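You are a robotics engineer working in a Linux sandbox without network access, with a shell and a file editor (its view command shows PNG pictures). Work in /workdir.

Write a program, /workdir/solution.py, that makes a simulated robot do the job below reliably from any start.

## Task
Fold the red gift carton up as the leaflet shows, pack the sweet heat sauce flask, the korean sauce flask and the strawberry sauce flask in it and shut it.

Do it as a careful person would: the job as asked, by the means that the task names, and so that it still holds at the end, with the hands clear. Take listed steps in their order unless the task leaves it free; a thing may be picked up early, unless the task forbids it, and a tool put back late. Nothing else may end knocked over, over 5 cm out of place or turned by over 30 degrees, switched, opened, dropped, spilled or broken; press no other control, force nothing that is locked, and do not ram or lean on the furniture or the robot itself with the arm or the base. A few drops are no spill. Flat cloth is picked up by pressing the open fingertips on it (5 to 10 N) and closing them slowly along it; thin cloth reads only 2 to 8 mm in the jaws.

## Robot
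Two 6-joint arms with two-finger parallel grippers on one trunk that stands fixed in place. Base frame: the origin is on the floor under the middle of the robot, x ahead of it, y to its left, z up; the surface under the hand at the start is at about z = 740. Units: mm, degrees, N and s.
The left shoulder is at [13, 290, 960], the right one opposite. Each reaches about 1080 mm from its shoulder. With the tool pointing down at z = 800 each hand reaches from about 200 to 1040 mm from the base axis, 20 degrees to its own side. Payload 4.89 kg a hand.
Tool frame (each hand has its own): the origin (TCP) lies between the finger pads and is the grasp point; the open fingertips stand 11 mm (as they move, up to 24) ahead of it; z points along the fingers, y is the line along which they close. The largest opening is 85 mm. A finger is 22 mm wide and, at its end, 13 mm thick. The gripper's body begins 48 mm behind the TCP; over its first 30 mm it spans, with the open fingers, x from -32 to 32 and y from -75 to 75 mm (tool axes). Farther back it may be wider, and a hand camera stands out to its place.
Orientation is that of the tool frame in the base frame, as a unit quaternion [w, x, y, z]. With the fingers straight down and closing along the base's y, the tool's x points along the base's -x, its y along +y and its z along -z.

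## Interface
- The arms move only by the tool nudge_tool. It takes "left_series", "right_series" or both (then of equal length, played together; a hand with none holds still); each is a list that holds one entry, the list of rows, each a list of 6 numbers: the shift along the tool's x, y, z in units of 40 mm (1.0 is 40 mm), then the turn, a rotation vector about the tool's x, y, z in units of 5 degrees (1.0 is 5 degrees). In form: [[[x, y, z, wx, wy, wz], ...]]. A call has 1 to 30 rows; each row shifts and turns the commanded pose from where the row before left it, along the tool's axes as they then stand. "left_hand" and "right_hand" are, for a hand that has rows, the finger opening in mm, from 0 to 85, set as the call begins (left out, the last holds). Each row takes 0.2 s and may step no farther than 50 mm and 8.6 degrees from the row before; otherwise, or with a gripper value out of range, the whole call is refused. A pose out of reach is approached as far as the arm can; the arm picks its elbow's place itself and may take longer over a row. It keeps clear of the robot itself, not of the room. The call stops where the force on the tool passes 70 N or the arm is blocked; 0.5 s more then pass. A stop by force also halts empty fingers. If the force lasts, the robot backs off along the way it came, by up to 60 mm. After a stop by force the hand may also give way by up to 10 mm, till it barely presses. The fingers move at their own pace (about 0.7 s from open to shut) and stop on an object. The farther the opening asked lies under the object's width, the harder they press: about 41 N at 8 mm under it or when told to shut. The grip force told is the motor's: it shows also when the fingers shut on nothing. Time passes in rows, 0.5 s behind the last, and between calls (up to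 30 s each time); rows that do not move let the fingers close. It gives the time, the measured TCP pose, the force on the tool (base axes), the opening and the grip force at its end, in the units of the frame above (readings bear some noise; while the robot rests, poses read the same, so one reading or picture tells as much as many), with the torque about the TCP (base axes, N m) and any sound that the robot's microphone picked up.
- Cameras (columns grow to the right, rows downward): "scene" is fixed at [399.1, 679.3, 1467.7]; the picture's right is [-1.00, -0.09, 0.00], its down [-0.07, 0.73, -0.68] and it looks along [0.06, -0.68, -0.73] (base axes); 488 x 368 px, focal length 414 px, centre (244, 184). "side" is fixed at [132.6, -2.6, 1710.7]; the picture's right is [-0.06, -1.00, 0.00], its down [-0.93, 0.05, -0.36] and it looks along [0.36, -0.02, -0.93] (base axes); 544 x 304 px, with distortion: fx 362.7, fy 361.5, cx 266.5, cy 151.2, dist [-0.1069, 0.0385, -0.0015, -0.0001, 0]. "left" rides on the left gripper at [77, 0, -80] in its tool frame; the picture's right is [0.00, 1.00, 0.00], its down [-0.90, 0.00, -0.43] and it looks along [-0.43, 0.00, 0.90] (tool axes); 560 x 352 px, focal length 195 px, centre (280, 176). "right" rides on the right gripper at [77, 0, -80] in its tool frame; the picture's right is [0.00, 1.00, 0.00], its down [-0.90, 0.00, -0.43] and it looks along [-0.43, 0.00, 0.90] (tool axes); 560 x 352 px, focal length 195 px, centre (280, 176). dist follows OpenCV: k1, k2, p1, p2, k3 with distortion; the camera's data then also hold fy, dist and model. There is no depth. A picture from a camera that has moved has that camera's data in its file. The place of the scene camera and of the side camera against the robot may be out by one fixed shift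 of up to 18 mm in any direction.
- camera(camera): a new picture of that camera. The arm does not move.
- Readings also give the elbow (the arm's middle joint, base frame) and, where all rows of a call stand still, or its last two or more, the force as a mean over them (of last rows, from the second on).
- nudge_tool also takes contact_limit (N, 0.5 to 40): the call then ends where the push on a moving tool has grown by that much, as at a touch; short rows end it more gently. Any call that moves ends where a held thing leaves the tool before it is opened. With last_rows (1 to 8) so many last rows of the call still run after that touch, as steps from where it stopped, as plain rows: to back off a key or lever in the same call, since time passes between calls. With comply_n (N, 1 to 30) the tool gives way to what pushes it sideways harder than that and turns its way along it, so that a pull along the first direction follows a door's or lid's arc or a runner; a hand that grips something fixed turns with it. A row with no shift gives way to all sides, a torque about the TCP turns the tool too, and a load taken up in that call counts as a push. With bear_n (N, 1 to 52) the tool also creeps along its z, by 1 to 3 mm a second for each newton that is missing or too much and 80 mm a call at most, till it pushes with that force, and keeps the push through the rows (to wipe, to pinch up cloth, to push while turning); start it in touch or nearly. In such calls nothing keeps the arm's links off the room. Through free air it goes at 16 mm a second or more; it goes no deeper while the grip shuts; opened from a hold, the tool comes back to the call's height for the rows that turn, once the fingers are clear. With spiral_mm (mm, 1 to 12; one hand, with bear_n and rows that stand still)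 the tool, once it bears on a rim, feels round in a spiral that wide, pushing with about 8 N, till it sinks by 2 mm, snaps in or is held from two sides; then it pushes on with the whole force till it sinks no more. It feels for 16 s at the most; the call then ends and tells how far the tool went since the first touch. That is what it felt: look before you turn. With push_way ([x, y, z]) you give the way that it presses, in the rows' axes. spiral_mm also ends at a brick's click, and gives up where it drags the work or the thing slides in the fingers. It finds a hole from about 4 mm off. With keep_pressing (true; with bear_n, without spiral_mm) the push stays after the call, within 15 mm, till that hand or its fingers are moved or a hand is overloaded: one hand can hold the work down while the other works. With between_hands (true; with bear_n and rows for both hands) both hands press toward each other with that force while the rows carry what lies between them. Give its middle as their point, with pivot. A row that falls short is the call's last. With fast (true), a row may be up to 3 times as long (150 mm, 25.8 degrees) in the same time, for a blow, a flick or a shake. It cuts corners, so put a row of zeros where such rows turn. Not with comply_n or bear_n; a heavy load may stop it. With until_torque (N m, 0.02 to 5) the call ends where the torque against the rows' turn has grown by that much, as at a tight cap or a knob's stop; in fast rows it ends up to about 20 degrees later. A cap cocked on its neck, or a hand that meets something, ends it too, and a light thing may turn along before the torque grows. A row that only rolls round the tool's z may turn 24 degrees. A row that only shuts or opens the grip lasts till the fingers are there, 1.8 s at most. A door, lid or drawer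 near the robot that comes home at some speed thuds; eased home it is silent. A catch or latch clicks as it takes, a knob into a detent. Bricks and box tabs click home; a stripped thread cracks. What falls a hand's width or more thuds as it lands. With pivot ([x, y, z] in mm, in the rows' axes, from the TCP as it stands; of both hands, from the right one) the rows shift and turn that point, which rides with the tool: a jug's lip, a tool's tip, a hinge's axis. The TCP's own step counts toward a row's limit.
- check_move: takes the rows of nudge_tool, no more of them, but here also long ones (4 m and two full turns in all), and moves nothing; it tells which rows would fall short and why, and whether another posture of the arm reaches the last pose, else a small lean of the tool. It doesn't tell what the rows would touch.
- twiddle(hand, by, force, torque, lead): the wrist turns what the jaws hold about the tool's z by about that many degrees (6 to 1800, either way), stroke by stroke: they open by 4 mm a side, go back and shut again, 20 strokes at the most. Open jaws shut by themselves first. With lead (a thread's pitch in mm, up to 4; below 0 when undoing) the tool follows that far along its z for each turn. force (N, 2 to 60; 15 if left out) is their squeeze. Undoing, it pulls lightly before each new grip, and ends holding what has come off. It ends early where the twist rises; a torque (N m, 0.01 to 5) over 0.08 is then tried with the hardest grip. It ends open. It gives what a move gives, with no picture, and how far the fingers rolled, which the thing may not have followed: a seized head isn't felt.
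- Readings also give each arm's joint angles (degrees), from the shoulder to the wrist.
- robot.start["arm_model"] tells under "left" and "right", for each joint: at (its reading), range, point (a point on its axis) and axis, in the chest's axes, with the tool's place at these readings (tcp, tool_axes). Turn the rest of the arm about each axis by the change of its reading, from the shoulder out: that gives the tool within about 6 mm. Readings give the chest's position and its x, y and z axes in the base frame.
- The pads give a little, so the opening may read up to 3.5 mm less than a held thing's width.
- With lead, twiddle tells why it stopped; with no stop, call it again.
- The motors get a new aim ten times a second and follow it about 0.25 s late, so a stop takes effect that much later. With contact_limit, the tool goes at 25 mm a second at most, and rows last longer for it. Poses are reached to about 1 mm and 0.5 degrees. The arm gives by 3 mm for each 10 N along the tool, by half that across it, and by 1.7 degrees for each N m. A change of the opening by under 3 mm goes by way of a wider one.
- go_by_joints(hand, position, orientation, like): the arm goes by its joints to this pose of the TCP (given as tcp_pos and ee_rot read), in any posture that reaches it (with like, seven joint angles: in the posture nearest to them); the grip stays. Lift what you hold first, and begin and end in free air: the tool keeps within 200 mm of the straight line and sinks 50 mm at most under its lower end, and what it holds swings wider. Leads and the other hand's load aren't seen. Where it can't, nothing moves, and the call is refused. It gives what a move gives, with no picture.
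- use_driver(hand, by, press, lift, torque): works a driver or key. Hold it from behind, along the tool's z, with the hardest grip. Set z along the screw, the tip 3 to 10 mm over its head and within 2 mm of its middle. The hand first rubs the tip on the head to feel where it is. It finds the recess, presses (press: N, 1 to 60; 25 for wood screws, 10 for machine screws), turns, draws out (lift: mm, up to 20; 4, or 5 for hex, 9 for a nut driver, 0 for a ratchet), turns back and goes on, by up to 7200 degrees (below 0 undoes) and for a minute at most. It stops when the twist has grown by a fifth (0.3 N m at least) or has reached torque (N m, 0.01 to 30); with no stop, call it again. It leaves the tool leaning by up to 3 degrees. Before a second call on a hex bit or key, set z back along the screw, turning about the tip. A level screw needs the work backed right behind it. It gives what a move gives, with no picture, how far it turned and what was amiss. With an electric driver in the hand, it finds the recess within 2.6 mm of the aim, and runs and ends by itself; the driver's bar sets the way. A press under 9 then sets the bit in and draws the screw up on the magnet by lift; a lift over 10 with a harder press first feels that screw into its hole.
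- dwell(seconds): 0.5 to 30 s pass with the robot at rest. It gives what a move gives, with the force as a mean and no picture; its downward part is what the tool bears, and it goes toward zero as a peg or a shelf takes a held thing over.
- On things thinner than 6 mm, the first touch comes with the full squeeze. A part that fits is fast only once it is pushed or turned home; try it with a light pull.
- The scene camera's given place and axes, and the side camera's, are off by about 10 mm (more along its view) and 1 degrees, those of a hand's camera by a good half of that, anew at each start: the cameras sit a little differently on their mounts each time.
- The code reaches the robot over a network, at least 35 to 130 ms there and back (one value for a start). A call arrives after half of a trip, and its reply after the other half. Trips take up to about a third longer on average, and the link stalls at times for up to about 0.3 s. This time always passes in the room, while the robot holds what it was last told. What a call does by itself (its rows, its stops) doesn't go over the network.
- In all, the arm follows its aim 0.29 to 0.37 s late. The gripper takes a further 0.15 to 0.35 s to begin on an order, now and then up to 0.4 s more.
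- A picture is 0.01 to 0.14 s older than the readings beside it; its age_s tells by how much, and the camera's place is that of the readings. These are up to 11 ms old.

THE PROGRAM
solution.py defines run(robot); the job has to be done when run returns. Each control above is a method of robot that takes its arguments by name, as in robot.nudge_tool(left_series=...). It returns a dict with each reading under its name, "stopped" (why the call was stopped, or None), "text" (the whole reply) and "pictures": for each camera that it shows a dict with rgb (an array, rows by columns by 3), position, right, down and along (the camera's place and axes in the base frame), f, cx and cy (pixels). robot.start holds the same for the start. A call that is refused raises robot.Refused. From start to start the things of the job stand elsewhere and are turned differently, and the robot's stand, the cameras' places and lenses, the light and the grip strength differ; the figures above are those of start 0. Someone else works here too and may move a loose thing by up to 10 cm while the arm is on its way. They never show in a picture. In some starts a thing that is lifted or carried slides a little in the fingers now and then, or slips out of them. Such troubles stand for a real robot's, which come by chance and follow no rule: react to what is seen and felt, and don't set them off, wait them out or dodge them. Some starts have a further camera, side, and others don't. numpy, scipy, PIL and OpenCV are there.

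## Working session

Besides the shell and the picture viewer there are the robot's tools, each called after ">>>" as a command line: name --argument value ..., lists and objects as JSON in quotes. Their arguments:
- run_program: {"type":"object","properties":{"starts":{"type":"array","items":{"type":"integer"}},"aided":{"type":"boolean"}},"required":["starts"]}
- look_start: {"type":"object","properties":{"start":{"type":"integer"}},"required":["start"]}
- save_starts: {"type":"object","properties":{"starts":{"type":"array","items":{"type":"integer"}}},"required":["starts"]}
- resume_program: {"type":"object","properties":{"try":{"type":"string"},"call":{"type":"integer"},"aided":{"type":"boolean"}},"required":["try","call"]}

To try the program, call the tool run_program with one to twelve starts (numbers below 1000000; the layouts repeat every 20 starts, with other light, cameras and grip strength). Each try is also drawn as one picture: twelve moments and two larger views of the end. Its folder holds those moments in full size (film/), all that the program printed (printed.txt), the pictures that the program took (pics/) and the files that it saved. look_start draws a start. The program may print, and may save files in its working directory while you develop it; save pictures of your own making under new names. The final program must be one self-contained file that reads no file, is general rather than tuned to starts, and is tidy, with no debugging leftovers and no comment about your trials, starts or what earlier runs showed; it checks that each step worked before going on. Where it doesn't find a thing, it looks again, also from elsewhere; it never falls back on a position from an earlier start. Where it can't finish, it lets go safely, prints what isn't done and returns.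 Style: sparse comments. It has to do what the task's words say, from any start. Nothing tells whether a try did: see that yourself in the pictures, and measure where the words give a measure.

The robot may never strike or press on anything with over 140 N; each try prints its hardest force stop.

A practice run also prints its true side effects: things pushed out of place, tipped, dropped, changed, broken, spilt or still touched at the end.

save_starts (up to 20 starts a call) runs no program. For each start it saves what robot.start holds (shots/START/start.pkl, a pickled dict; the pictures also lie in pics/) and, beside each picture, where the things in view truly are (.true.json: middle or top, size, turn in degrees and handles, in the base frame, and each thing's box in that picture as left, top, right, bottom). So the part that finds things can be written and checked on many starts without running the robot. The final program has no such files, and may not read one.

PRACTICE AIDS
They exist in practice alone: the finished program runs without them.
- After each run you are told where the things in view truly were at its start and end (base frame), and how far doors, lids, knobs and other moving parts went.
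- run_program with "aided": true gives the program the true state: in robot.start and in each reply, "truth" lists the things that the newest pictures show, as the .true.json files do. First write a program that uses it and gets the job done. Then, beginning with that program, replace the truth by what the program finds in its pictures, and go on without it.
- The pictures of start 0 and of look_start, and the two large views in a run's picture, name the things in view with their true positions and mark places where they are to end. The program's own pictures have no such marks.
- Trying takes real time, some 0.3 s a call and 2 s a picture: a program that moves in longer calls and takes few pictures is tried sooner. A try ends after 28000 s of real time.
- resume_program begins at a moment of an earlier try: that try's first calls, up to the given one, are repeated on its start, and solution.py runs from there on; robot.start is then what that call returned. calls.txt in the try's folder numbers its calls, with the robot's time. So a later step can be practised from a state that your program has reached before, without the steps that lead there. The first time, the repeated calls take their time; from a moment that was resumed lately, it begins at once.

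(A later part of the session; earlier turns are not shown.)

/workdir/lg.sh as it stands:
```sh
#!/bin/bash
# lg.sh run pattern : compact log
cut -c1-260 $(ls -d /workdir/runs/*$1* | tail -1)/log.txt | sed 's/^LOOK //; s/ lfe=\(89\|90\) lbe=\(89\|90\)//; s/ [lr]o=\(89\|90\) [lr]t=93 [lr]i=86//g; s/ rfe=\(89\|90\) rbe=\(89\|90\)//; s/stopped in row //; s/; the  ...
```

```bash
cd /workdir; cat dev.py
```

```text
import pickle,sys,time as _time
_LOG=open('log.txt','w')
np.set_printoptions(precision=1,suppress=True,linewidth=250)
def log(*a):
    _LOG.write(' '.join(('%.1f'%x if isinstance(x,float) else str(x)) for x in a)+'\n'); _LOG.flush()
_NAMES={'front':'front wall','back':'back wall','lid':'lid','flap':'tuck flap'}
for _h in HAND.values():
    for _a,_b in {'front ear':'front ear','back ear':'back ear','wing':'lid wing','outer':'outer wall','top':'wall top','inner':'inner wall'}.items(): _NAMES[_h+' '+_a]=_h+' '+_b
_SHORT={k:''.join(w[0] for w in k.split()) if ' ' in k else k[:2] for k in _NAMES}
def _who(skip=('play','go','shift','grip','look','confirm','approach','travel','picture','take','_who','keep_hold','press','hold_down','<listcomp>','<genexpr>')):
    f=sys._getframe(1); o=[]
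    while f:
        n=f.f_code.co_name
        if n in skip and not o: last=n
        elif n not in('run','_run'):
            return '%s:%d'%(n,f.f_lineno), last
        else: return n,''
        f=f.f_back
class Count:
    def __init__(s,robot): s.r=robot; s.n=0; s.start=robot.start; s.Refused=robot.Refused
    def __getattr__(s,k):
        def f(**a):
            s.n+=1; return getattr(s.r,k)(**a)
        return f
_Job=Job
class Job(_Job):
    def __init__(s,robot):
        super().__init__(Count(robot)); s.T={}; s.fresh=set(); s.note(robot.start); s.npic=0
    def note(s,r):
        for t in r.get('truth') or []: k=t['name'].replace('red gift carton ',''); s.T[k]=t; s.fresh.add(k)
    def take(s,r):
        super().take(r); s.note(r); t=r.get('text','')
        if r.get('stopped') and 'changed by as much' not in r['stopped']: log('   STOP',r['stopped'][:130])
        for l in t.split('\n'):
            if any(w in l for w in('short','sound','click','heard','thud')): log('   TXT',l[:160])
        return r
    def play(s,ways,*a,**k):
        r=super().play(ways,*a,**k); w=_who()
        for h in ways:
            o=[x for x in HAND if x not in ways and np.linalg.norm(s.felt(x))>3]
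            log('  %s %s'%w,HAND[h][0],s.tip(h),'F',s.felt(h),'g',s.opening(h),*(['other',s.felt(o[0])] if o else []))
        return r
    def picture(s,h):
        v=super().picture(h); p=dict(v.picture); p['rgb']=cv2.imencode('.jpg',p['rgb'],[cv2.IMWRITE_JPEG_QUALITY,97,cv2.IMWRITE_JPEG_SAMPLING_FACTOR,cv2.IMWRITE_JPEG_SAMPLING_FACTOR_444])[1]
        with open('snaps.pkl','ab') as f: pickle.dump(dict(tag=_who()[0],cam=HAND[h],n=s.robot.n,pic=p,truth=s.now.get('truth'),known={k:v.get('now') for k,v in s.T.items()},q=s.q.copy(),doubt=s.doubt.copy(),drift=s.drift.copy(),mounts=s.eyes.mounts.copy(),wood=dict(s.eyes.wood),now={k:v for k,v in s.now.items() if k not in('pictures','truth','text','arm_model')}),f)
        s.npic+=1
        return v
    def look(s,*a,**k):
        s.fresh=set(); q0=s.q.copy(); share=super().look(*a,**k); c=s.T.get('red gift carton'); o=''
        for n,j in s.index.items():
            t=s.T[_NAMES[n]]['now'] if _NAMES[n] in s.fresh else None
            if abs(s.q[j])>3.5 or (t and abs(t)>3.5): o+=' %s=%d'%(_SHORT[n],round(s.q[j]))+('' if t is None or abs(t-s.q[j])<3.5 else '(%d)'%round(t))
        e=''
        if c and 'red gift carton' in s.fresh: e='err %s %.1f%s'%(s.C.T@vec(*(s.q[:2]-c['centre'][:2]),0)*1,s.q[2]-c['yaw'],' tilt%d'%c['tilt'] if c['tilt'] else ''); e=e.replace('  0. ]',']').replace(' 0. ]',']')
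        log('LOOK',_who()[0],'p%d t%d'%(s.npic-2,s.now['time']),'%.2f'%share,s.q[:3],'moved %.0f'%Table.apart(q0[:3],s.q[:3]),e,'|'+o)
        return share
    def survey(s):
        super().survey(); t=s.table; B=t.goal(False,vec(515,250,-86)); A=t.goal(True,B)
        log('SURVEY',s.q[:3],'front',t.front,'back',t.back,'A',A,t.cramp(A,True),'B',B,t.cramp(B,False),s.eyes.mounts.ravel())
    def calibrate(s):
        super().calibrate(); log('CALIB',s.q[:3],s.eyes.mounts.ravel())
        if SHORT:
            s.bring(True); log('CRAMP',s.table.cramp(s.q[:3],True))
            for n in FLASKS:
                for f in s.seek(n): break
            raise Failed('short')
    def drag(s,goal,flat): log('DRAG',s.q[:3],'->',goal); super().drag(goal,flat)
    def let_go(s): log('FAILED',sys.exc_info()[1]); super().let_go()
_find=find_flask
def find_flask(view,name,*a):
    r=_find(view,name,*a); t=_J[0].T.get(name+' sauce flask')
    log('FLASK',name,_who(('find_flask',))[0],r and (r[0][:2],round(r[1])),t and (t['centre'],t['yaw'],t['tilt'])); return r
_J=[]; _init=Job.__init__
def _i(s,r): _J[:]=[s]; _init(s,r)
Job.__init__=_i
SHORT=0
EXP=0
_Job2=Job
class Job(_Job2):
    def shut(s):
        if EXP:
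            def truth(tag):
                s.fresh=set(); s.picture(R); s.picture(L)
                log('EXP',tag,*['%s=%s'%(k,s.T[k]['now'] if k in s.fresh else None) for k in('back wall','lid','tuck flap','front wall')],s.T['red gift carton']['centre'],s.T['red gift carton']['yaw'])
            steer,push=s.closing(56)
            s.go(R, [(vec(190, -40, 205), tool(-EY))], 0); s.hold_rim(R); s.approach({L:(*steer[0],56)},205)
            for a,b in((1,5),(5,9),(9,12),(12,16),(16,20),(20,len(steer))):
                s.go(L,steer[a:b],step=8,astep=4,contact_limit=16); truth(b)
            s.go(L,steer[::-1],step=15); truth('back')
            def at(t):
                M=tool(-EX,EY*tan(np.interp(t,(100,170),(28,10))))
                return vec(-10,53,72.5)+62*wall_way(t)+1.5*wall_way(t-90)+M[:,1]*np.interp(t,(140,175),(13,6)),M
            p,M=at(100); s.travel({L:(p+EY*15,M,0)},215)
            s.go(L,sweep(at,5,[100],[174]),step=10,contact_limit=12); truth('sabotage')
            tip,M=s.tip(L),s.axes(L); s.go(L,[(tip-M[:,2]*d,M) for d in(*range(3,31,3),45,70,100)],loaded=True)
            log('INSPECT',s.inspect())
        super().shut()
```

```bash
cd /workdir; for s in 339 322 328 336; do echo == $s; ./lg.sh 051_start$s | grep -E "EXP|INSPECT|inspect|reopen|shut|STOP" | tail -42| cut -c1-200; done
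```

```text
== 339
 STOP 4 (right hand): the held thing left the tool
 STOP 4 (left hand): the held thing left the tool
 shut:1410 go r [189.3 -40.1 204.1] F [0. 0.3 -0.7] g 0.1 other [-2.6 -0.6 23.8]
 shut:1410 approach l [-9.9 57.9 209.4] F [-0.3 -1. 0.4] g 56.3 other [0.4 -3.8 26.1]
shut:1410 p103 t660 0.88 [535.3 234.3 -88.7] moved 2 err [-1.3 0.3] -0.7 | fr=86 ba=84 li=6 fl=55 lfe=89 lbe=88 lw=94 rw=95
 shut:1412 go l [-9.1 13.3 168.4] F [0.1 0.1 0.9] g 56.3 other [2.1 -2.9 24.7]
EXP 5 back wall=84.4 lid=18.8 tuck flap=65.3 front wall=86.9 [535.0, 234.0, 741.0] -88.0
 shut:1412 go l [-9.7 -8.5 151. ] F [-0.1 0.2 0.7] g 56.3 other [1.2 -1.2 25.5]
EXP 9 back wall=None lid=32.1 tuck flap=71.9 front wall=86.9 [535.0, 234.0, 741.0] -88.0
 shut:1412 go l [-10.2 -15.1 132.5] F [-0.3 -0.6 1.5] g 56.3 other [1.9 -2.3 25.7]
EXP 12 back wall=None lid=40.8 tuck flap=82.8 front wall=86.9 [535.0, 234.0, 741.0] -88.0
 shut:1412 go l [-10.4 -9. 117.9] F [-0.9 -1.1 1.6] g 56.7 other [0.9 -2.2 24.5]
EXP 16 back wall=None lid=44.3 tuck flap=97.8 front wall=86.9 [535.0, 234.0, 741.0] -88.0
 shut:1412 go l [-10.1 0.8 103.9] F [-0.7 -0.6 2.6] g 56.7 other [2.7 -1.7 24.7]
EXP 20 back wall=85.3 lid=48.0 tuck flap=115.8 front wall=None [535.0, 234.0, 741.0] -88.0
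 shut:1412 go l [-9.9 -9.5 85.9] F [1.8 -0. 0.7] g 56.7 other [0.7 -0.8 24.8]
EXP 25 back wall=None lid=63.1 tuck flap=114.8 front wall=86.9 [535.0, 234.0, 741.0] -88.0
 shut:1413 go l [-10.2 58.1 210.6] F [0.1 -0.3 -0.7] g 56.0 other [0.7 0.3 24.4]
EXP back back wall=87.0 lid=22.2 tuck flap=67.4 front wall=86.9 [535.0, 234.0, 741.0] -88.0
 shut:1417 travel l [-10.6 69.8 127.5] F [-0.3 -0.1 -0.1] g 0.0 other [0.8 -0.9 24.7]
 shut:1418 go l [-8.9 -2. 81.3] F [1.5 0.2 3.4] g 0.0 other [0.7 -1.2 24.5]
EXP sabotage back wall=91.1 lid=80.7 tuck flap=63.1 front wall=None [535.0, 234.0, 741.0] -88.0
 shut:1419 go l [-8.4 14.2 178.1] F [-0.2 0.2 -0.5] g 0.0 other [1.2 -0.4 23.5]
 inspect:1292 travel l [-171. 1. 84.8] F [0.6 -1.1 0. ] g 0.0
 inspect:1292 travel r [170.5 0.3 86.5] F [-0.4 -0.6 0.3] g 0.1
inspect:1294 p121 t698 0.77 [534.9 233.2 -88.2] moved 2 err [0.8 -0.1] -0.2 | fr=86 ba=86 li=85 fl=88 lfe=89 lbe=88 lw=89(95) rw=89(94)
INSPECT True
 shut:1275 go r [190.2 -40.6 204.8] F [0. 0.4 0.1] g 0.1
 shut:1280 approach l [-10.7 -22.6 105.4] F [0.5 -2. 0.5] g 56.5 other [2.3 -3. 25.8]
shut:1280 p125 t716 0.68 [534.5 234. -88.1] moved 1 err [-0. -0.5] -0.1 | fr=86 ba=89 li=84(58) fl=88(73) lfe=89 lbe=88 lw=89(95) rw=89(94)
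 shut:1281 go l [-10.2 -27.6 86.1] F [0.4 -0.7 2.7] g 56.5 other [2.8 -1.2 24.3]
 shut:1283 go l [-10.1 -24.3 79.9] F [-0.6 2.5 9.6] g 58.1 other [2.1 -1.3 25.2]
 shut:1285 go l [-9.2 -15.7 143. ] F [0.1 -0.5 0.3] g 56.3 other [3.2 -1.9 24.9]
 inspect:1292 travel l [-171.2 -1.5 86.2] F [0.4 -0.5 1. ] g 0.3
 inspect:1292 travel r [169.4 -0. 85.2] F [0.2 -0.5 0.4] g 0.1
inspect:1294 p127 t728 0.87 [535.1 234.1 -88.3] moved 1 err [-0.1 0.1] -0.3 | fr=87 ba=87 li=87 fl=88 lfe=89 lbe=88 lw=89(95) rw=89(94)
 shut:1287 travel l [-234. -19.5 170.2] F [0.4 0.3 0.1] g 0.3
 shut:1287 travel r [234.1 -20.5 170.9] F [-0.2 0.5 -0.4] g 0.1
== 322
 shut:1413 go l [-10. 57.1 210.4] F [-0.7 -0.8 0.9] g 55.5 other [3.4 -0.4 26.3]
EXP back back wall=86.3 lid=22.1 tuck flap=66.2 front wall=85.4 [528.0, 237.0, 741.0] -89.0
 shut:1417 travel l [-10. 69.3 127.3] F [0.3 0.3 0.8] g 0.0 other [2.7 -0.8 27.3]
 shut:1418 go l [-10.2 0.1 81.4] F [-1. 0.4 2.7] g 0.0 other [2.3 -0.6 26. ]
EXP sabotage back wall=91.1 lid=79.9 tuck flap=61.4 front wall=None [528.0, 237.0, 741.0] -89.0
 shut:1419 go l [-10.3 16.4 179. ] F [-0.4 0.3 -1. ] g 0.0 other [3.3 -0.2 26.9]
 inspect:1292 travel l [-171. -0.5 84.7] F [0.5 0.8 0.6] g 0.0
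 inspect:1292 travel r [170.6 -0. 83.9] F [0.1 -0.4 -0.3] g 0.1
inspect:1294 p121 t733 0.62 [528.5 234.7 -89.6] moved 2 err [2.3 0.5] -0.6 | fr=84 ba=87 li=93 fl=88 lw=89(94) lo=89 lt=93(90) li=86(90) rw=89(94)
INSPECT False
 shut:1275 go r [189.4 -40.4 206.8] F [-0.3 -0.3 0.7] g 0.1
 shut:1280 approach l [-9.5 -21.7 104.4] F [-0.8 -1.9 2.1] g 56.4 other [2.8 -2.1 26.3]
shut:1280 p125 t751 0.71 [528.6 236.2 -89.5] moved 1 err [0.8 -0.4] -0.5 | fr=83 ba=89 li=93(59) fl=88(73) lw=89(94) lo=89 lt=93(89) li=86 rw=89(94)
 shut:1281 go l [-10. -28.4 87.5] F [-0. -1. 3.5] g 56.4 other [2.4 -1.5 25.5]
 shut:1283 go l [-9.8 -26.1 80.4] F [-0.2 2.8 9.3] g 59.3 other [2. -1.7 24.9]
 shut:1285 go l [-10.2 -16.9 143.9] F [-0.4 -0.1 -0.2] g 56.4 other [2. -2. 25.]
 inspect:1292 travel l [-169.5 -1.6 84.7] F [0.5 0.2 -0.1] g 0.0
 inspect:1292 travel r [170.8 -0.7 84.3] F [0.2 0.5 -1.1] g 0.1
inspect:1294 p127 t764 0.68 [528.7 235.7 -89.4] moved 1 err [1.3 -0.4] -0.4 | fr=84 ba=87 li=89 fl=88 lw=89(94) lo=89 lt=93(89) li=86(90) rw=89(94)
 shut:1275 go r [189.9 -38.4 205.4] F [0.4 -0.1 0.4] g 0.1
 shut:1280 approach l [-10.8 -22.4 104.7] F [-0.5 -0.4 1.6] g 55.8 other [0.9 -0.9 26.9]
shut:1280 p131 t783 0.72 [528.8 236.8 -89.5] moved 1 err [1.2 -0.2] -0.5 | fr=83 ba=89 li=87(60) fl=88(71) lw=89(94) lo=89 lt=93(89) li=86 rw=89(94)
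 shut:1281 go l [-9.2 -27.7 87.9] F [1.9 -0.5 2.9] g 55.6 other [-0.1 -0.7 26.7]
 shut:1283 go l [-9.4 -24.8 80. ] F [0.2 2.6 9.2] g 58.7 other [0.5 -0.9 26.7]
 shut:1285 go l [-9.9 -16.8 143.4] F [1.1 0.6 -0.7] g 55.8 other [0.2 -1. 26.9]
 inspect:1292 travel l [-170. 1.2 84.1] F [0.9 0.5 0.4] g 0.0
 inspect:1292 travel r [169.5 -0.3 86.8] F [-0.7 0.1 -0.2] g 0.1
inspect:1294 p133 t796 0.89 [529.1 236.3 -89.3] moved 1 err [1.7 0.1] -0.3 | fr=84 ba=87 li=55 fl=56 lw=89(94) lo=89 lt=93(89) li=86(91) rw=89(94)
 shut:1275 go r [190.9 -39.9 204. ] F [-0.4 0.5 0.4] g 0.1
 reopen:1267 approach l [-10.3 -125.7 92.8] F [0.1 -0.2 0.8] g 0.0 other [2.8 -3. 25.5]
reopen:1267 p137 t813 0.90 [530.1 237.5 -90. ] moved 3 err [0.5 1.1] -1.0 | fr=83 ba=91 li=49 fl=59 lw=88(94) rw=89(94)
 reopen:1268 go l [-10.4 -69.6 188. ] F [0.3 -0.1 0.6] g 0.0 other [2.8 -0.3 24.5]
 shut:1280 approach l [-9. 57.9 210.2] F [0.6 0.3 -0.6] g 56.3 other [2.6 -2. 24.1]
shut:1280 p139 t821 0.94 [530.5 239.3 -89.5] moved 3 err [-1.2 1.5] -0.5 | fr=84 ba=89 li=5 fl=65 lfe=89 lbe=88 lw=88(94) rw=90(94)
 shut:1281 go l [-9.8 -27.9 87.3] F [-0.9 0.8 2.9] g 56.8 other [2.3 -1.9 24.5]
 shut:1283 go l [-9.8 -26.3 75.6] F [-0.9 1. 6.4] g 58.8 other [1.7 -0.8 24.4]
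 shut:1285 go l [-10. -16.5 140. ] F [0. 0.5 0. ] g 56.7 other [2.3 0.1 24.6]
 inspect:1292 travel l [-169.3 0.1 85.7] F [-0.2 0.7 0.1] g 0.0
 inspect:1292 travel r [169.9 0.8 84.1] F [-0.8 0.2 0. ] g 0.1
inspect:1294 p141 t845 0.83 [528.6 237.8 -88.5] moved 5 err [1.3 0.6] -0.5 | fr=85 ba=89 li=92 fl=88 lfe=89 lbe=88 lw=89(94) lo=89 lt=93(88) li=86(91) rw=89(94)
 shut:1287 travel l [-236. -19.7 169.9] F [0.6 0.1 0.1] g 0.0
 shut:1287 travel r [235.5 -20.1 171.2] F [0.3 0.1 -0.6] g 0.1
== 328
EXP 9 back wall=None lid=33.8 tuck flap=69.5 front wall=85.1 [531.0, 236.0, 741.0] -89.0
 shut:1412 go l [-10.6 -14.7 132.5] F [-1. -0.2 1.2] g 56.1 other [1.2 -1.2 26.1]
EXP 12 back wall=None lid=41.6 tuck flap=82.7 front wall=85.1 [531.0, 236.0, 741.0] -89.0
 shut:1412 go l [-10.3 -9.2 118. ] F [0.7 -1.8 2.5] g 56.6 other [1.4 -1.5 25.8]
EXP 16 back wall=None lid=45.4 tuck flap=96.8 front wall=85.1 [531.0, 236.0, 741.0] -89.0
 shut:1412 go l [-9.8 1.8 105.1] F [-0.6 -2.1 4.5] g 57.1 other [1.6 -0.8 26. ]
EXP 20 back wall=84.2 lid=48.0 tuck flap=114.5 front wall=None [531.0, 236.0, 741.0] -89.0
 shut:1412 go l [-10.1 -10.4 86.3] F [-0.2 -2.8 2.2] g 56.7 other [1.1 -0.6 26.4]
EXP 25 back wall=None lid=63.7 tuck flap=112.8 front wall=85.1 [531.0, 236.0, 741.0] -89.0
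 shut:1413 go l [-9.5 58. 211.1] F [0.4 -0.5 0. ] g 55.5 other [1.6 -0.8 26.4]
EXP back back wall=85.1 lid=21.9 tuck flap=65.8 front wall=85.1 [531.0, 236.0, 741.0] -89.0
 shut:1417 travel l [-9.6 69.7 128.4] F [-0.2 -0.7 -0.5] g 0.0 other [1.1 -0.6 27.6]
 shut:1418 go l [-11.2 -1.1 80.3] F [-1. 3.1 5.1] g 0.0 other [1.2 -0.8 26.4]
EXP sabotage back wall=91.1 lid=81.4 tuck flap=54.7 front wall=None [531.0, 236.0, 741.0] -89.0
 shut:1419 go l [-11.4 15.4 177. ] F [-0. -0.1 0.1] g 0.0 other [0.9 0.3 26.8]
 inspect:1292 travel l [-169.7 -0.7 84.7] F [0.9 0.3 0. ] g 0.0
 inspect:1292 travel r [169.3 -1.5 85.1] F [-0.5 -0.4 -0.2] g 0.0
inspect:1294 p126 t758 0.79 [531. 235. -88.7] moved 1 err [1. -0.1] 0.3 | fr=84 ba=86 li=77 fl=86 lw=89(94)(90) rw=89(96)
INSPECT False
 shut:1275 go r [190.2 -37.9 205.9] F [0.2 -0. -0.2] g 0.0
 shut:1280 approach l [-9. -23.5 103.7] F [-0.6 -1.5 1.2] g 57.1 other [2.8 0.9 27.3]
shut:1280 p130 t776 0.67 [529.9 237.6 -88.4] moved 3 err [-0.6 -1. ] 0.6 | fr=84 ba=89 li=77(61) fl=87(68) lw=89(94) rw=89(96)
 shut:1281 go l [-11.5 -27.8 88. ] F [0.5 -1.6 1.6] g 56.7 other [1.4 1.6 27.4]
 shut:1283 go l [-11.3 -25.1 80.1] F [0. 2. 8.7] g 59.4 other [1.6 1.7 26.6]
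 shut:1285 go l [-11.4 -16. 144. ] F [-1. 0.5 0.2] g 56.8 other [1.4 1.6 26.7]
 inspect:1292 travel l [-169.7 -1.7 84.6] F [-0.3 0.1 -0.9] g 0.0
 inspect:1292 travel r [169.1 -1.8 85.3] F [-0.2 -1.1 0. ] g 0.0
inspect:1294 p132 t788 0.95 [531. 235.7 -88.9] moved 3 err [1.3 0.] 0.1 | fr=84 ba=87 li=52 fl=51 lw=89(94) lo=90 lt=93(90) li=86(90) rw=89(96)
 shut:1275 go r [190.8 -38.5 206.3] F [0.2 -0. -0.4] g 0.0
 reopen:1267 approach l [-10.3 -122.9 105.6] F [0.1 0.2 -0.1] g 0.0 other [-0.5 -3.3 25.3]
reopen:1267 p136 t807 0.88 [531.8 236.4 -88.7] moved 1 err [0.6 0.8] 0.3 | fr=83 ba=90 li=49 fl=51(56) lw=90(94) rw=89(96)
 reopen:1268 go l [-9.4 -65.3 196.3] F [0.6 -0.1 0.8] g 0.0 other [0.3 -1.9 23.3]
 shut:1280 approach l [-10.8 57.9 212.7] F [0.3 -0.2 0.2] g 56.1 other [-0.8 -3.5 25.8]
shut:1280 p138 t816 0.94 [532.1 237.5 -88.6] moved 1 err [-0.4 1.1] 0.4 | fr=84 ba=87 li=35 fl=62 lw=90(94) rw=89(96)
 shut:1281 go l [-9.9 -27.5 89. ] F [0.3 -0.9 2.6] g 56.1 other [0.1 -1.2 23.5]
 shut:1283 go l [-10.1 -25.9 74.8] F [0.3 0.4 5.2] g 58.9 other [0.7 -0.9 24.3]
 shut:1285 go l [-9.1 -15.5 139.2] F [0.5 -0.2 0.5] g 56.1 other [0.3 -0.8 25. ]
 inspect:1292 travel l [-171.9 -1.1 85.9] F [-0.7 0.3 -0.3] g 0.0
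 inspect:1292 travel r [172.7 1.8 83.7] F [0.5 -0.6 0.2] g 0.0
inspect:1294 p140 t839 0.90 [531.8 236.9 -88.5] moved 1 err [0.1 0.8] 0.5 | fr=83 ba=88 li=92 fl=88 lw=89(94) lo=89 lt=93(88) li=86(92) rw=89
 shut:1287 travel l [-235. -18.9 170.1] F [0. 0.2 0.5] g 0.0
 shut:1287 travel r [231.7 -22.5 170.3] F [0.1 0.4 -0.6] g 0.0
== 336
 STOP 3 (right hand): the held thing left the tool
 STOP 3 (left hand): the held thing left the tool
 shut:1410 go r [189.6 -39.9 205.3] F [0. 0.2 0. ] g 0.0 other [-0.2 -0.9 24.1]
 shut:1410 approach l [-10.4 57.3 212.5] F [-0.1 0.6 0.4] g 56.0 other [2.8 -0.4 24.5]
shut:1410 p109 t701 0.92 [531.1 235.1 -85.7] moved 3 err [0. 1.1] -0.7 | fr=85 ba=84 li=7 fl=55 lw=94 rw=93
 shut:1412 go l [-9.5 14.4 166.8] F [0.2 -0.4 0.3] g 56.0 other [3.6 -0.6 24.1]
EXP 5 back wall=84.4 lid=18.4 tuck flap=67.6 front wall=86.7 [530.0, 235.0, 741.0] -85.0
 shut:1412 go l [-10.3 -9.6 150.7] F [-1.1 -0.5 0.3] g 56.0 other [3. 1. 24.8]
EXP 9 back wall=None lid=33.0 tuck flap=71.0 front wall=86.7 [530.0, 235.0, 741.0] -85.0
 shut:1412 go l [-9.8 -14.3 132.1] F [-0.8 -0. 1.4] g 56.0 other [3. -0.1 24.3]
EXP 12 back wall=None lid=40.9 tuck flap=84.3 front wall=86.7 [530.0, 235.0, 741.0] -85.0
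 shut:1412 go l [-10.2 -8.5 117.6] F [-0.7 -0.9 1.7] g 56.5 other [3.4 -0.2 24.6]
EXP 16 back wall=None lid=44.4 tuck flap=98.9 front wall=86.7 [530.0, 235.0, 741.0] -85.0
 shut:1412 go l [-9.6 1.2 105.9] F [0.7 -1.4 5.8] g 57.1 other [1.1 -0.3 23.4]
EXP 20 back wall=84.3 lid=48.0 tuck flap=114.3 front wall=None [530.0, 235.0, 741.0] -85.0
 shut:1412 go l [-10.2 -9.5 85.4] F [2.2 -1. 1.9] g 56.9 other [3.1 0.1 24.5]
EXP 25 back wall=None lid=64.9 tuck flap=114.2 front wall=86.7 [530.0, 236.0, 741.0] -85.0
 shut:1413 go l [-10.3 57.4 211.9] F [-0.4 -0.2 0.9] g 56.2 other [2.6 0.6 23.9]
EXP back back wall=85.4 lid=23.4 tuck flap=66.5 front wall=86.7 [530.0, 236.0, 741.0] -85.0
 shut:1417 travel l [-9.6 70.7 126.7] F [0.1 -0. 0.1] g 0.0 other [1.9 -0.6 23.9]
 shut:1418 go l [-10.6 -2.4 81.4] F [-0.1 1.7 3. ] g 0.0 other [2.5 0.1 23.8]
EXP sabotage back wall=91.1 lid=80.6 tuck flap=62.6 front wall=None [530.0, 236.0, 741.0] -85.0
 shut:1419 go l [-11.1 13.5 179.5] F [0.3 0.3 -0.4] g 0.0 other [1.8 0.6 23.6]
 inspect:1292 travel l [-170. 1.3 84.9] F [-0. -0.4 0. ] g 0.0
 inspect:1292 travel r [169.5 -0.1 85.1] F [-0.6 -0.5 0. ] g 0.0
inspect:1294 p127 t739 0.72 [530.1 235.5 -85.1] moved 3 err [0.5 0.1] 0.9 | fr=85 ba=86 li=75 fl=89 lw=89(95) rw=89(94)
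INSPECT False
 shut:1275 go r [190. -40. 205.3] F [-0.3 -0.1 0.2] g 0.0
 shut:1280 approach l [-9.8 -22.7 103.8] F [0. 0. 1.7] g 56.5 other [1.7 -0.4 23.6]
shut:1280 p131 t757 0.68 [529.6 235.4 -84.7] moved 2 err [0.6 -0.5] 0.3 | fr=86 ba=89 li=75(61) fl=89(69) lw=89(95) rw=89(94)
 shut:1281 go l [-9.5 -27.8 87.7] F [-0.3 0.4 3.4] g 56.5 other [1.4 -0. 23.7]
 shut:1283 go l [-9.6 -24.9 79.7] F [-0.1 2.2 8.7] g 57.9 other [0.9 0. 23.2]
 shut:1285 go l [-9.9 -16.5 143.8] F [0.6 0. -0.4] g 56.5 other [1.7 -0.9 23.1]
 inspect:1292 travel l [-170.6 -0.4 84.1] F [-0.1 -0.4 0.6] g 0.2
 inspect:1292 travel r [170.9 -0. 85.4] F [-0.3 -0.5 0.4] g 0.0
inspect:1294 p133 t769 0.75 [530.2 235.4 -85.2] moved 2 err [0.6 0.1] -0.2 | fr=85 ba=87 li=86 fl=88 lw=89(95) rw=89(94)
 shut:1287 travel l [-234.1 -20.2 171. ] F [0.1 -0.2 -0.6] g 0.2
 shut:1287 travel r [233.7 -20.1 170.6] F [0.3 -0.6 -0.6] g 0.0
```

```bash
cd /workdir; cat eyes.py
```

```text
def arc(x, y, r, a, b):
    return [(x + r * cos(t), y + r * sin(t)) for t in np.linspace(a, b, 7)]


def whole(half):
    return half + [(-x, y) for x, y in half[::-1]]


def blank():
    """The flat carton's panels: name, parent, a point of the crease, the way the panel runs from it, outline."""
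    panels = [('floor', None, (0, 0), (0, 1), whole([(83.3, -51.5), (83.3, 51.5)])),
              ('front', 'floor', (0, -51.5), (0, -1), whole(arc(0, -122.5, 11, 90, 0) + [(80, -122.5), (80, -51.5)])),
              ('back', 'floor', (0, 51.5), (0, 1), whole([(80, 51.5), (80, 122.5)])),
              ('lid', 'back', (0, 122.5), (0, 1), whole([(72, 122.5), (72, 222.2)])),
              ('flap', 'lid', (0, 222.2), (0, 1), whole([(66.5, 222.2)] + arc(46.5, 267, 20, 0, 90)))]
    ear = [(80, 54), (127, 54), (127, 105), (101, 120.5), (80, 120.5)]
    wing = [(72, 124), (85, 128), (100, 137), (115, 149.5), (134, 168), (134, 193), (72, 215)]
    for s, side in HAND.items():
        for name, parent, x, outline in (
                ('front ear', 'front', 80, [(u, -v) for u, v in ear]), ('back ear', 'back', 80, ear), ('wing', 'lid', 72, wing),
                ('outer', 'floor', 83.3, [(83.3, -52.5), (154.1, -52.5), (154.1, 52.5), (83.3, 52.5)]),
                ('top', side + ' outer', 154.1, [(154.1, -49), (161.1, -49), (161.1, 49), (154.1, 49)]),
                ('inner', side + ' top', 161.1, [(161.1, -48.7), (229.5, -46), (229.5, 46), (161.1, 48.7)])):
            panels.append((side + ' ' + name, parent, (s * x, 0), (s, 0), [(s * u, v) for u, v in outline]))
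    return panels


class Shape:
    """The carton's state is x, y, yaw and then the angle of each crease."""

    def __init__(self):
        names, parents, points, ways, outlines = zip(*blank())
        self.index = {name: k + 2 for k, name in enumerate(names) if k}
        self.parents = [name and names.index(name) for name in parents]
        self.points = np.c_[points, np.full(len(names), 1.5)]
        self.hinges = np.cross(np.c_[ways, np.zeros(len(names))], EZ)
        self.carries = np.eye(len(names))
        rim = []
        for k, outline in enumerate(outlines):
            if k:
                self.carries[k] += self.carries[self.parents[k]]
            corners = np.c_[outline, np.full(len(outline), 1.5)]
            ahead = np.roll(corners, -1, 0)
            sense = np.sign(np.cross(corners, ahead)[:, 2].sum())
            for a, b in zip(corners, ahead):
                n = max(1, round(np.linalg.norm(b - a) / 5))
                rim += [np.r_[a + (b - a) * i / n, unit(b - a), sense * np.cross(unit(b - a), EZ), k, i] for i in range(n)]
        rim = np.array(rim)
        self.rim, self.along, self.out = rim[:, :3], rim[:, 3:6], rim[:, 6:9]
        self.panel, self.straight = rim[:, 9].astype(int), rim[:, 10] > 0

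    def fold(self, q):
        """Each panel's turn and shift from the flat blank to the base frame."""
        turns = Rot.from_rotvec(self.hinges * np.radians(q[2:, None])).as_matrix()
        A, b = [turn(EZ, q[2])], [vec(q[0], q[1], TABLE)]
        for k, j in list(enumerate(self.parents))[1:]:
            b.append(b[j] + A[j] @ (self.points[k] - turns[k] @ self.points[k]))
            A.append(A[j] @ turns[k])
        return np.array(A), np.array(b)

    def inside(self, q, inset=5):
        A, b = self.fold(q)
        return (each(A[self.panel], self.rim - self.out * inset) + b[self.panel])[self.straight]


def each(A, v):
    return np.einsum('nij,nj->ni', A, v)


def sample(image, uv):
    uv = (uv - 0.5).astype(np.float32)
    return cv2.remap(image, uv[..., 0], uv[..., 1], cv2.INTER_LINEAR, borderValue=0)


def morph(mask, how, size):
    return cv2.morphologyEx(mask.astype(np.uint8), how, np.ones((size, size), np.uint8)) > 0


class View:
    """A hand camera's picture. mount corrects the camera's given place and axes, wood is the table's hue in it."""

    def __init__(self, s, picture, mount, wood):
        self.s, self.picture, self.mount = s, picture, mount
        self.f, self.middle = picture['f'], vec(picture['cx'], picture['cy'])
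        self.rgb = cv2.GaussianBlur(picture['rgb'].astype(np.float32), (0, 0), 0.6)
        self.size = self.rgb.shape[1::-1]
        self.tint = tint = -np.diff(np.log(self.rgb + 6), axis=2) - np.float32(wood)
        self.red = morph(tint[..., 0] > 0.36, cv2.MORPH_OPEN, 2)
        self.wood = (abs(tint[..., 0] - 0.04) < 0.14) & (abs(tint[..., 1] - 0.03) < 0.13) & (self.rgb[..., 0] > 40)
        dark = (self.rgb[..., 0] < 48) & ~self.red
        self.open = morph(np.pad(~morph(dark, cv2.MORPH_OPEN, 6)[1:-1, 1:-1], 1), cv2.MORPH_ERODE, 11)
        self.contrast = self.rgb[..., 0] - self.rgb[..., 1] * np.exp(wood[0] + 0.1)

    def place(self):
        axes = np.array([self.picture[k] for k in ('right', 'down', 'along')], float)
        return self.picture['position'] + self.mount[:3] @ axes, Rot.from_rotvec(np.radians(-self.mount[3:])).as_matrix() @ axes

    def pixels(self, points):
        """Where points lie in the picture, and in the camera's own frame."""
        origin, axes = self.place()
        c = (points - origin) @ axes.T
        return self.middle + self.f * c[..., :2] / np.maximum(c[..., 2:], 1), c

    def lookup(self, image, points):
        uv, c = self.pixels(points)
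        u, v = np.moveaxis(np.floor(uv).astype(int), -1, 0)
        seen = (c[..., 2] > 10) & (u >= 0) & (u < self.size[0]) & (v >= 0) & (v < self.size[1])
        return image[v * seen, u * seen] * seen

    def cast(self, uv, height):
        origin, axes = self.place()
        rays = np.c_[(uv - self.middle) / self.f, np.ones(len(uv))] @ axes
        return origin + rays * (TABLE + height - origin[2]) / rays[:, 2:]


Fit = namedtuple('Fit', 'q doubt share score')


class Eyes:
    """Fits the folded carton's outline to the edges of the red in the hand cameras' pictures."""

    def __init__(self):
        self.shape = Shape()
        self.mounts = np.zeros((2, 6))
        self.wood = {s: vec(0.2, 0.24) for s in HAND}

    def view(self, s, picture):
        return View(s, picture, self.mounts[int(s > 0)], self.wood[s])

    def learn_wood(self, views, q):
        """Takes the table's hue in each camera from round the flat blank."""
        around = self.shape.inside(q, -25)
        for s in HAND:
            tints = [view.tint[tuple(view.pixels(around)[0][view.lookup(view.open & ~view.red, around)].astype(int).T[::-1])]
                     for view in views if view.s == s]
            if sum(map(len, tints)) > 20:
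                self.wood[s] = self.wood[s] + np.median(np.concatenate(tints), axis=0)
        return [self.view(view.s, view.picture) for view in views]

    def outline(self, view, A, b):
        """The carton's faces as the camera sees them: their rims' points and pixels, and the area that they cover."""
        shape = self.shape
        facing = np.sign(((view.place()[0] - b) * A[:, :, 2]).sum(1) - 1.5)
        P = each(A[shape.panel], shape.rim + np.outer(facing[shape.panel] * 1.5, EZ)) + b[shape.panel]
        uv, c = view.pixels(P)
        cover = np.zeros(view.size[::-1], np.uint8)
        for k in range(len(A)):
            corners = uv[(shape.panel == k) & (c[:, 2] > 12)]
            if len(corners) > 2:
                cv2.fillPoly(cover, [np.round((corners - 0.5) * 8).astype(np.int32)], 1, shift=3)
        return P, uv, c, cover

    def edges(self, view, q, span):
        """For points of the outline: how far the red's edge lies off, its slopes by state and mount, its spread."""
        shape = self.shape
        A, b = shape.fold(q)
        P, uv, c, cover = self.outline(view, A, b)
        along, out = (view.pixels(P + each(A[shape.panel], d) * 0.5)[0] - uv for d in (shape.along, shape.out))
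        n = along[:, ::-1] * (1, -1) / (np.linalg.norm(along, axis=1, keepdims=True) + 1e-9)
        n *= np.sign((n * out).sum(1, keepdims=True))
        scale = view.f / np.maximum(c[:, 2], 1)
        probes = uv[:, None] + n[:, None] * np.stack([scale * 0 + 2, scale + 3, 3 * scale + 4], 1)[..., None]
        use = shape.straight & (c[:, 2] > 25) & (abs(uv - view.middle) < view.middle - 4).all(1)
        use &= (sample(cover, probes) == 0).all(1) & (sample(cover, (uv - 3 * n)[None])[0] > 0)
        use &= sample(view.open.astype(np.uint8), uv[None])[0] > 0
        if not use.any():
            return np.zeros(0), np.zeros((0, len(q) + 6)), np.zeros(0)
        P, uv, c, n, scale, panel = P[use], uv[use], c[use], n[use], scale[use], shape.panel[use]

        far = int(min(60, span * scale.max() + 2))
        t = np.arange(-far - 4, far + 5)
        line = uv[:, None] + n[:, None] * t[:, None]
        red, level, clear = (sample(image.astype(np.float32), line) for image in (view.red, view.contrast, view.open))
        step = sum(red[:, 4 - i:len(t) - 4 - i] - red[:, 4 + i:len(t) - 4 + i] for i in (1, 2, 3, 4)) / 4
        step *= (clear[:, 4:-4] > 0.5) & (abs(t[4:-4]) <= span * scale[:, None] + 2)
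        best = np.argmax(step - 0.2 * abs(t[4:-4]) / far, 1)
        rows = np.arange(len(uv))[:, None]
        near = best[:, None] + np.arange(1, 8)
        drop = np.maximum(level[rows, near - 1] - level[rows, near + 1], 0) ** 2 + 1e-6
        off = np.where(step[rows[:, 0], best] > 0.6, (drop * t[near]).sum(1) / drop.sum(1), np.inf)

        by_camera = scale[:, None] * np.c_[n, -(n * c[:, :2]).sum(1) / c[:, 2]]
        by_place = by_camera @ view.place()[1]
        axes, points = each(A, shape.hinges), each(A, shape.points) + b
        axes[0] = EZ
        by_crease = (np.cross(axes, P[:, None] - points) * by_place[:, None]).sum(2) * shape.carries[panel]
        slopes = np.c_[by_place[:, :2], np.radians(by_crease), -by_camera, np.radians(np.cross(by_camera, c))]
        return off, slopes, np.hypot(0.6, 0.5 * scale)

    def fit(self, views, guess, doubt, calibrate=False):
        """The likeliest state near guess; with calibrate, the cameras' mounts are fitted along."""
        q, size = guess.copy(), len(guess)
        prior = np.r_[doubt, np.tile((6, 6, 6, 0.7, 0.7, 0.7), 2) if calibrate else np.full(12, 1e-4)] ** -2.0
        for span in (16, 11, 7, 4.5, 3, 2, 1.5, 1.5):
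            H, g = np.diag(prior), prior * np.r_[guess - q, -self.mounts.ravel() * calibrate]
            hits = total = 0
            for view in views:
                off, slopes, spread = self.edges(view, q, span)
                hits, total = hits + np.sum(abs(off) < 3.5 * spread), total + len(off)
                found = np.isfinite(off)
                off, slopes, spread = off[found], slopes[found], spread[found]
                w = 1 / (1 + (off / spread / span) ** 2) ** 2 / (2.5 * spread) ** 2
                part = np.r_[:size, size + 6 * (view.s > 0) + np.arange(6)]
                H[np.ix_(part, part)] += slopes.T @ (slopes * w[:, None])
                g[part] += slopes.T @ (w * off)
            change = np.linalg.solve(H, g)
            q += change[:size]
            self.mounts += change[size:].reshape(2, 6) * calibrate
        return Fit(q, np.sqrt(np.diag(np.linalg.inv(H)))[:size], hits / (total + 5), 2 * hits - total)

    def favour(self, views, q, other):
        """By how many pixels the red's area speaks for the state other rather than for q."""
        votes = 0
        for view in views:
            a, b = (self.outline(view, *self.shape.fold(state))[3] > 0 for state in (q, other))
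            votes += np.where(view.red == b, 1, -1)[morph(a != b, cv2.MORPH_ERODE, 3) & view.open].sum()
        return votes

    def search(self, views, q, far, yaws, pitch):
        """The place within far of the state's own where most of the carton falls on red."""
        ticks = np.arange(-far, far + 1, pitch)
        shifts = np.stack(np.meshgrid(ticks, ticks, [0]), -1).reshape(-1, 1, 3)
        best = -np.inf, q
        for yaw in yaws:
            turned = q + np.eye(len(q))[2] * yaw
            points = self.shape.inside(turned)[::7] + shifts
            score = sum(view.lookup(view.red * 1 - view.wood, points).sum(1) for view in views)
            if score.max() > best[0]:
                turned[:2] += shifts[score.argmax(), 0, :2]
                best = score.max(), turned
        return best[1]
```

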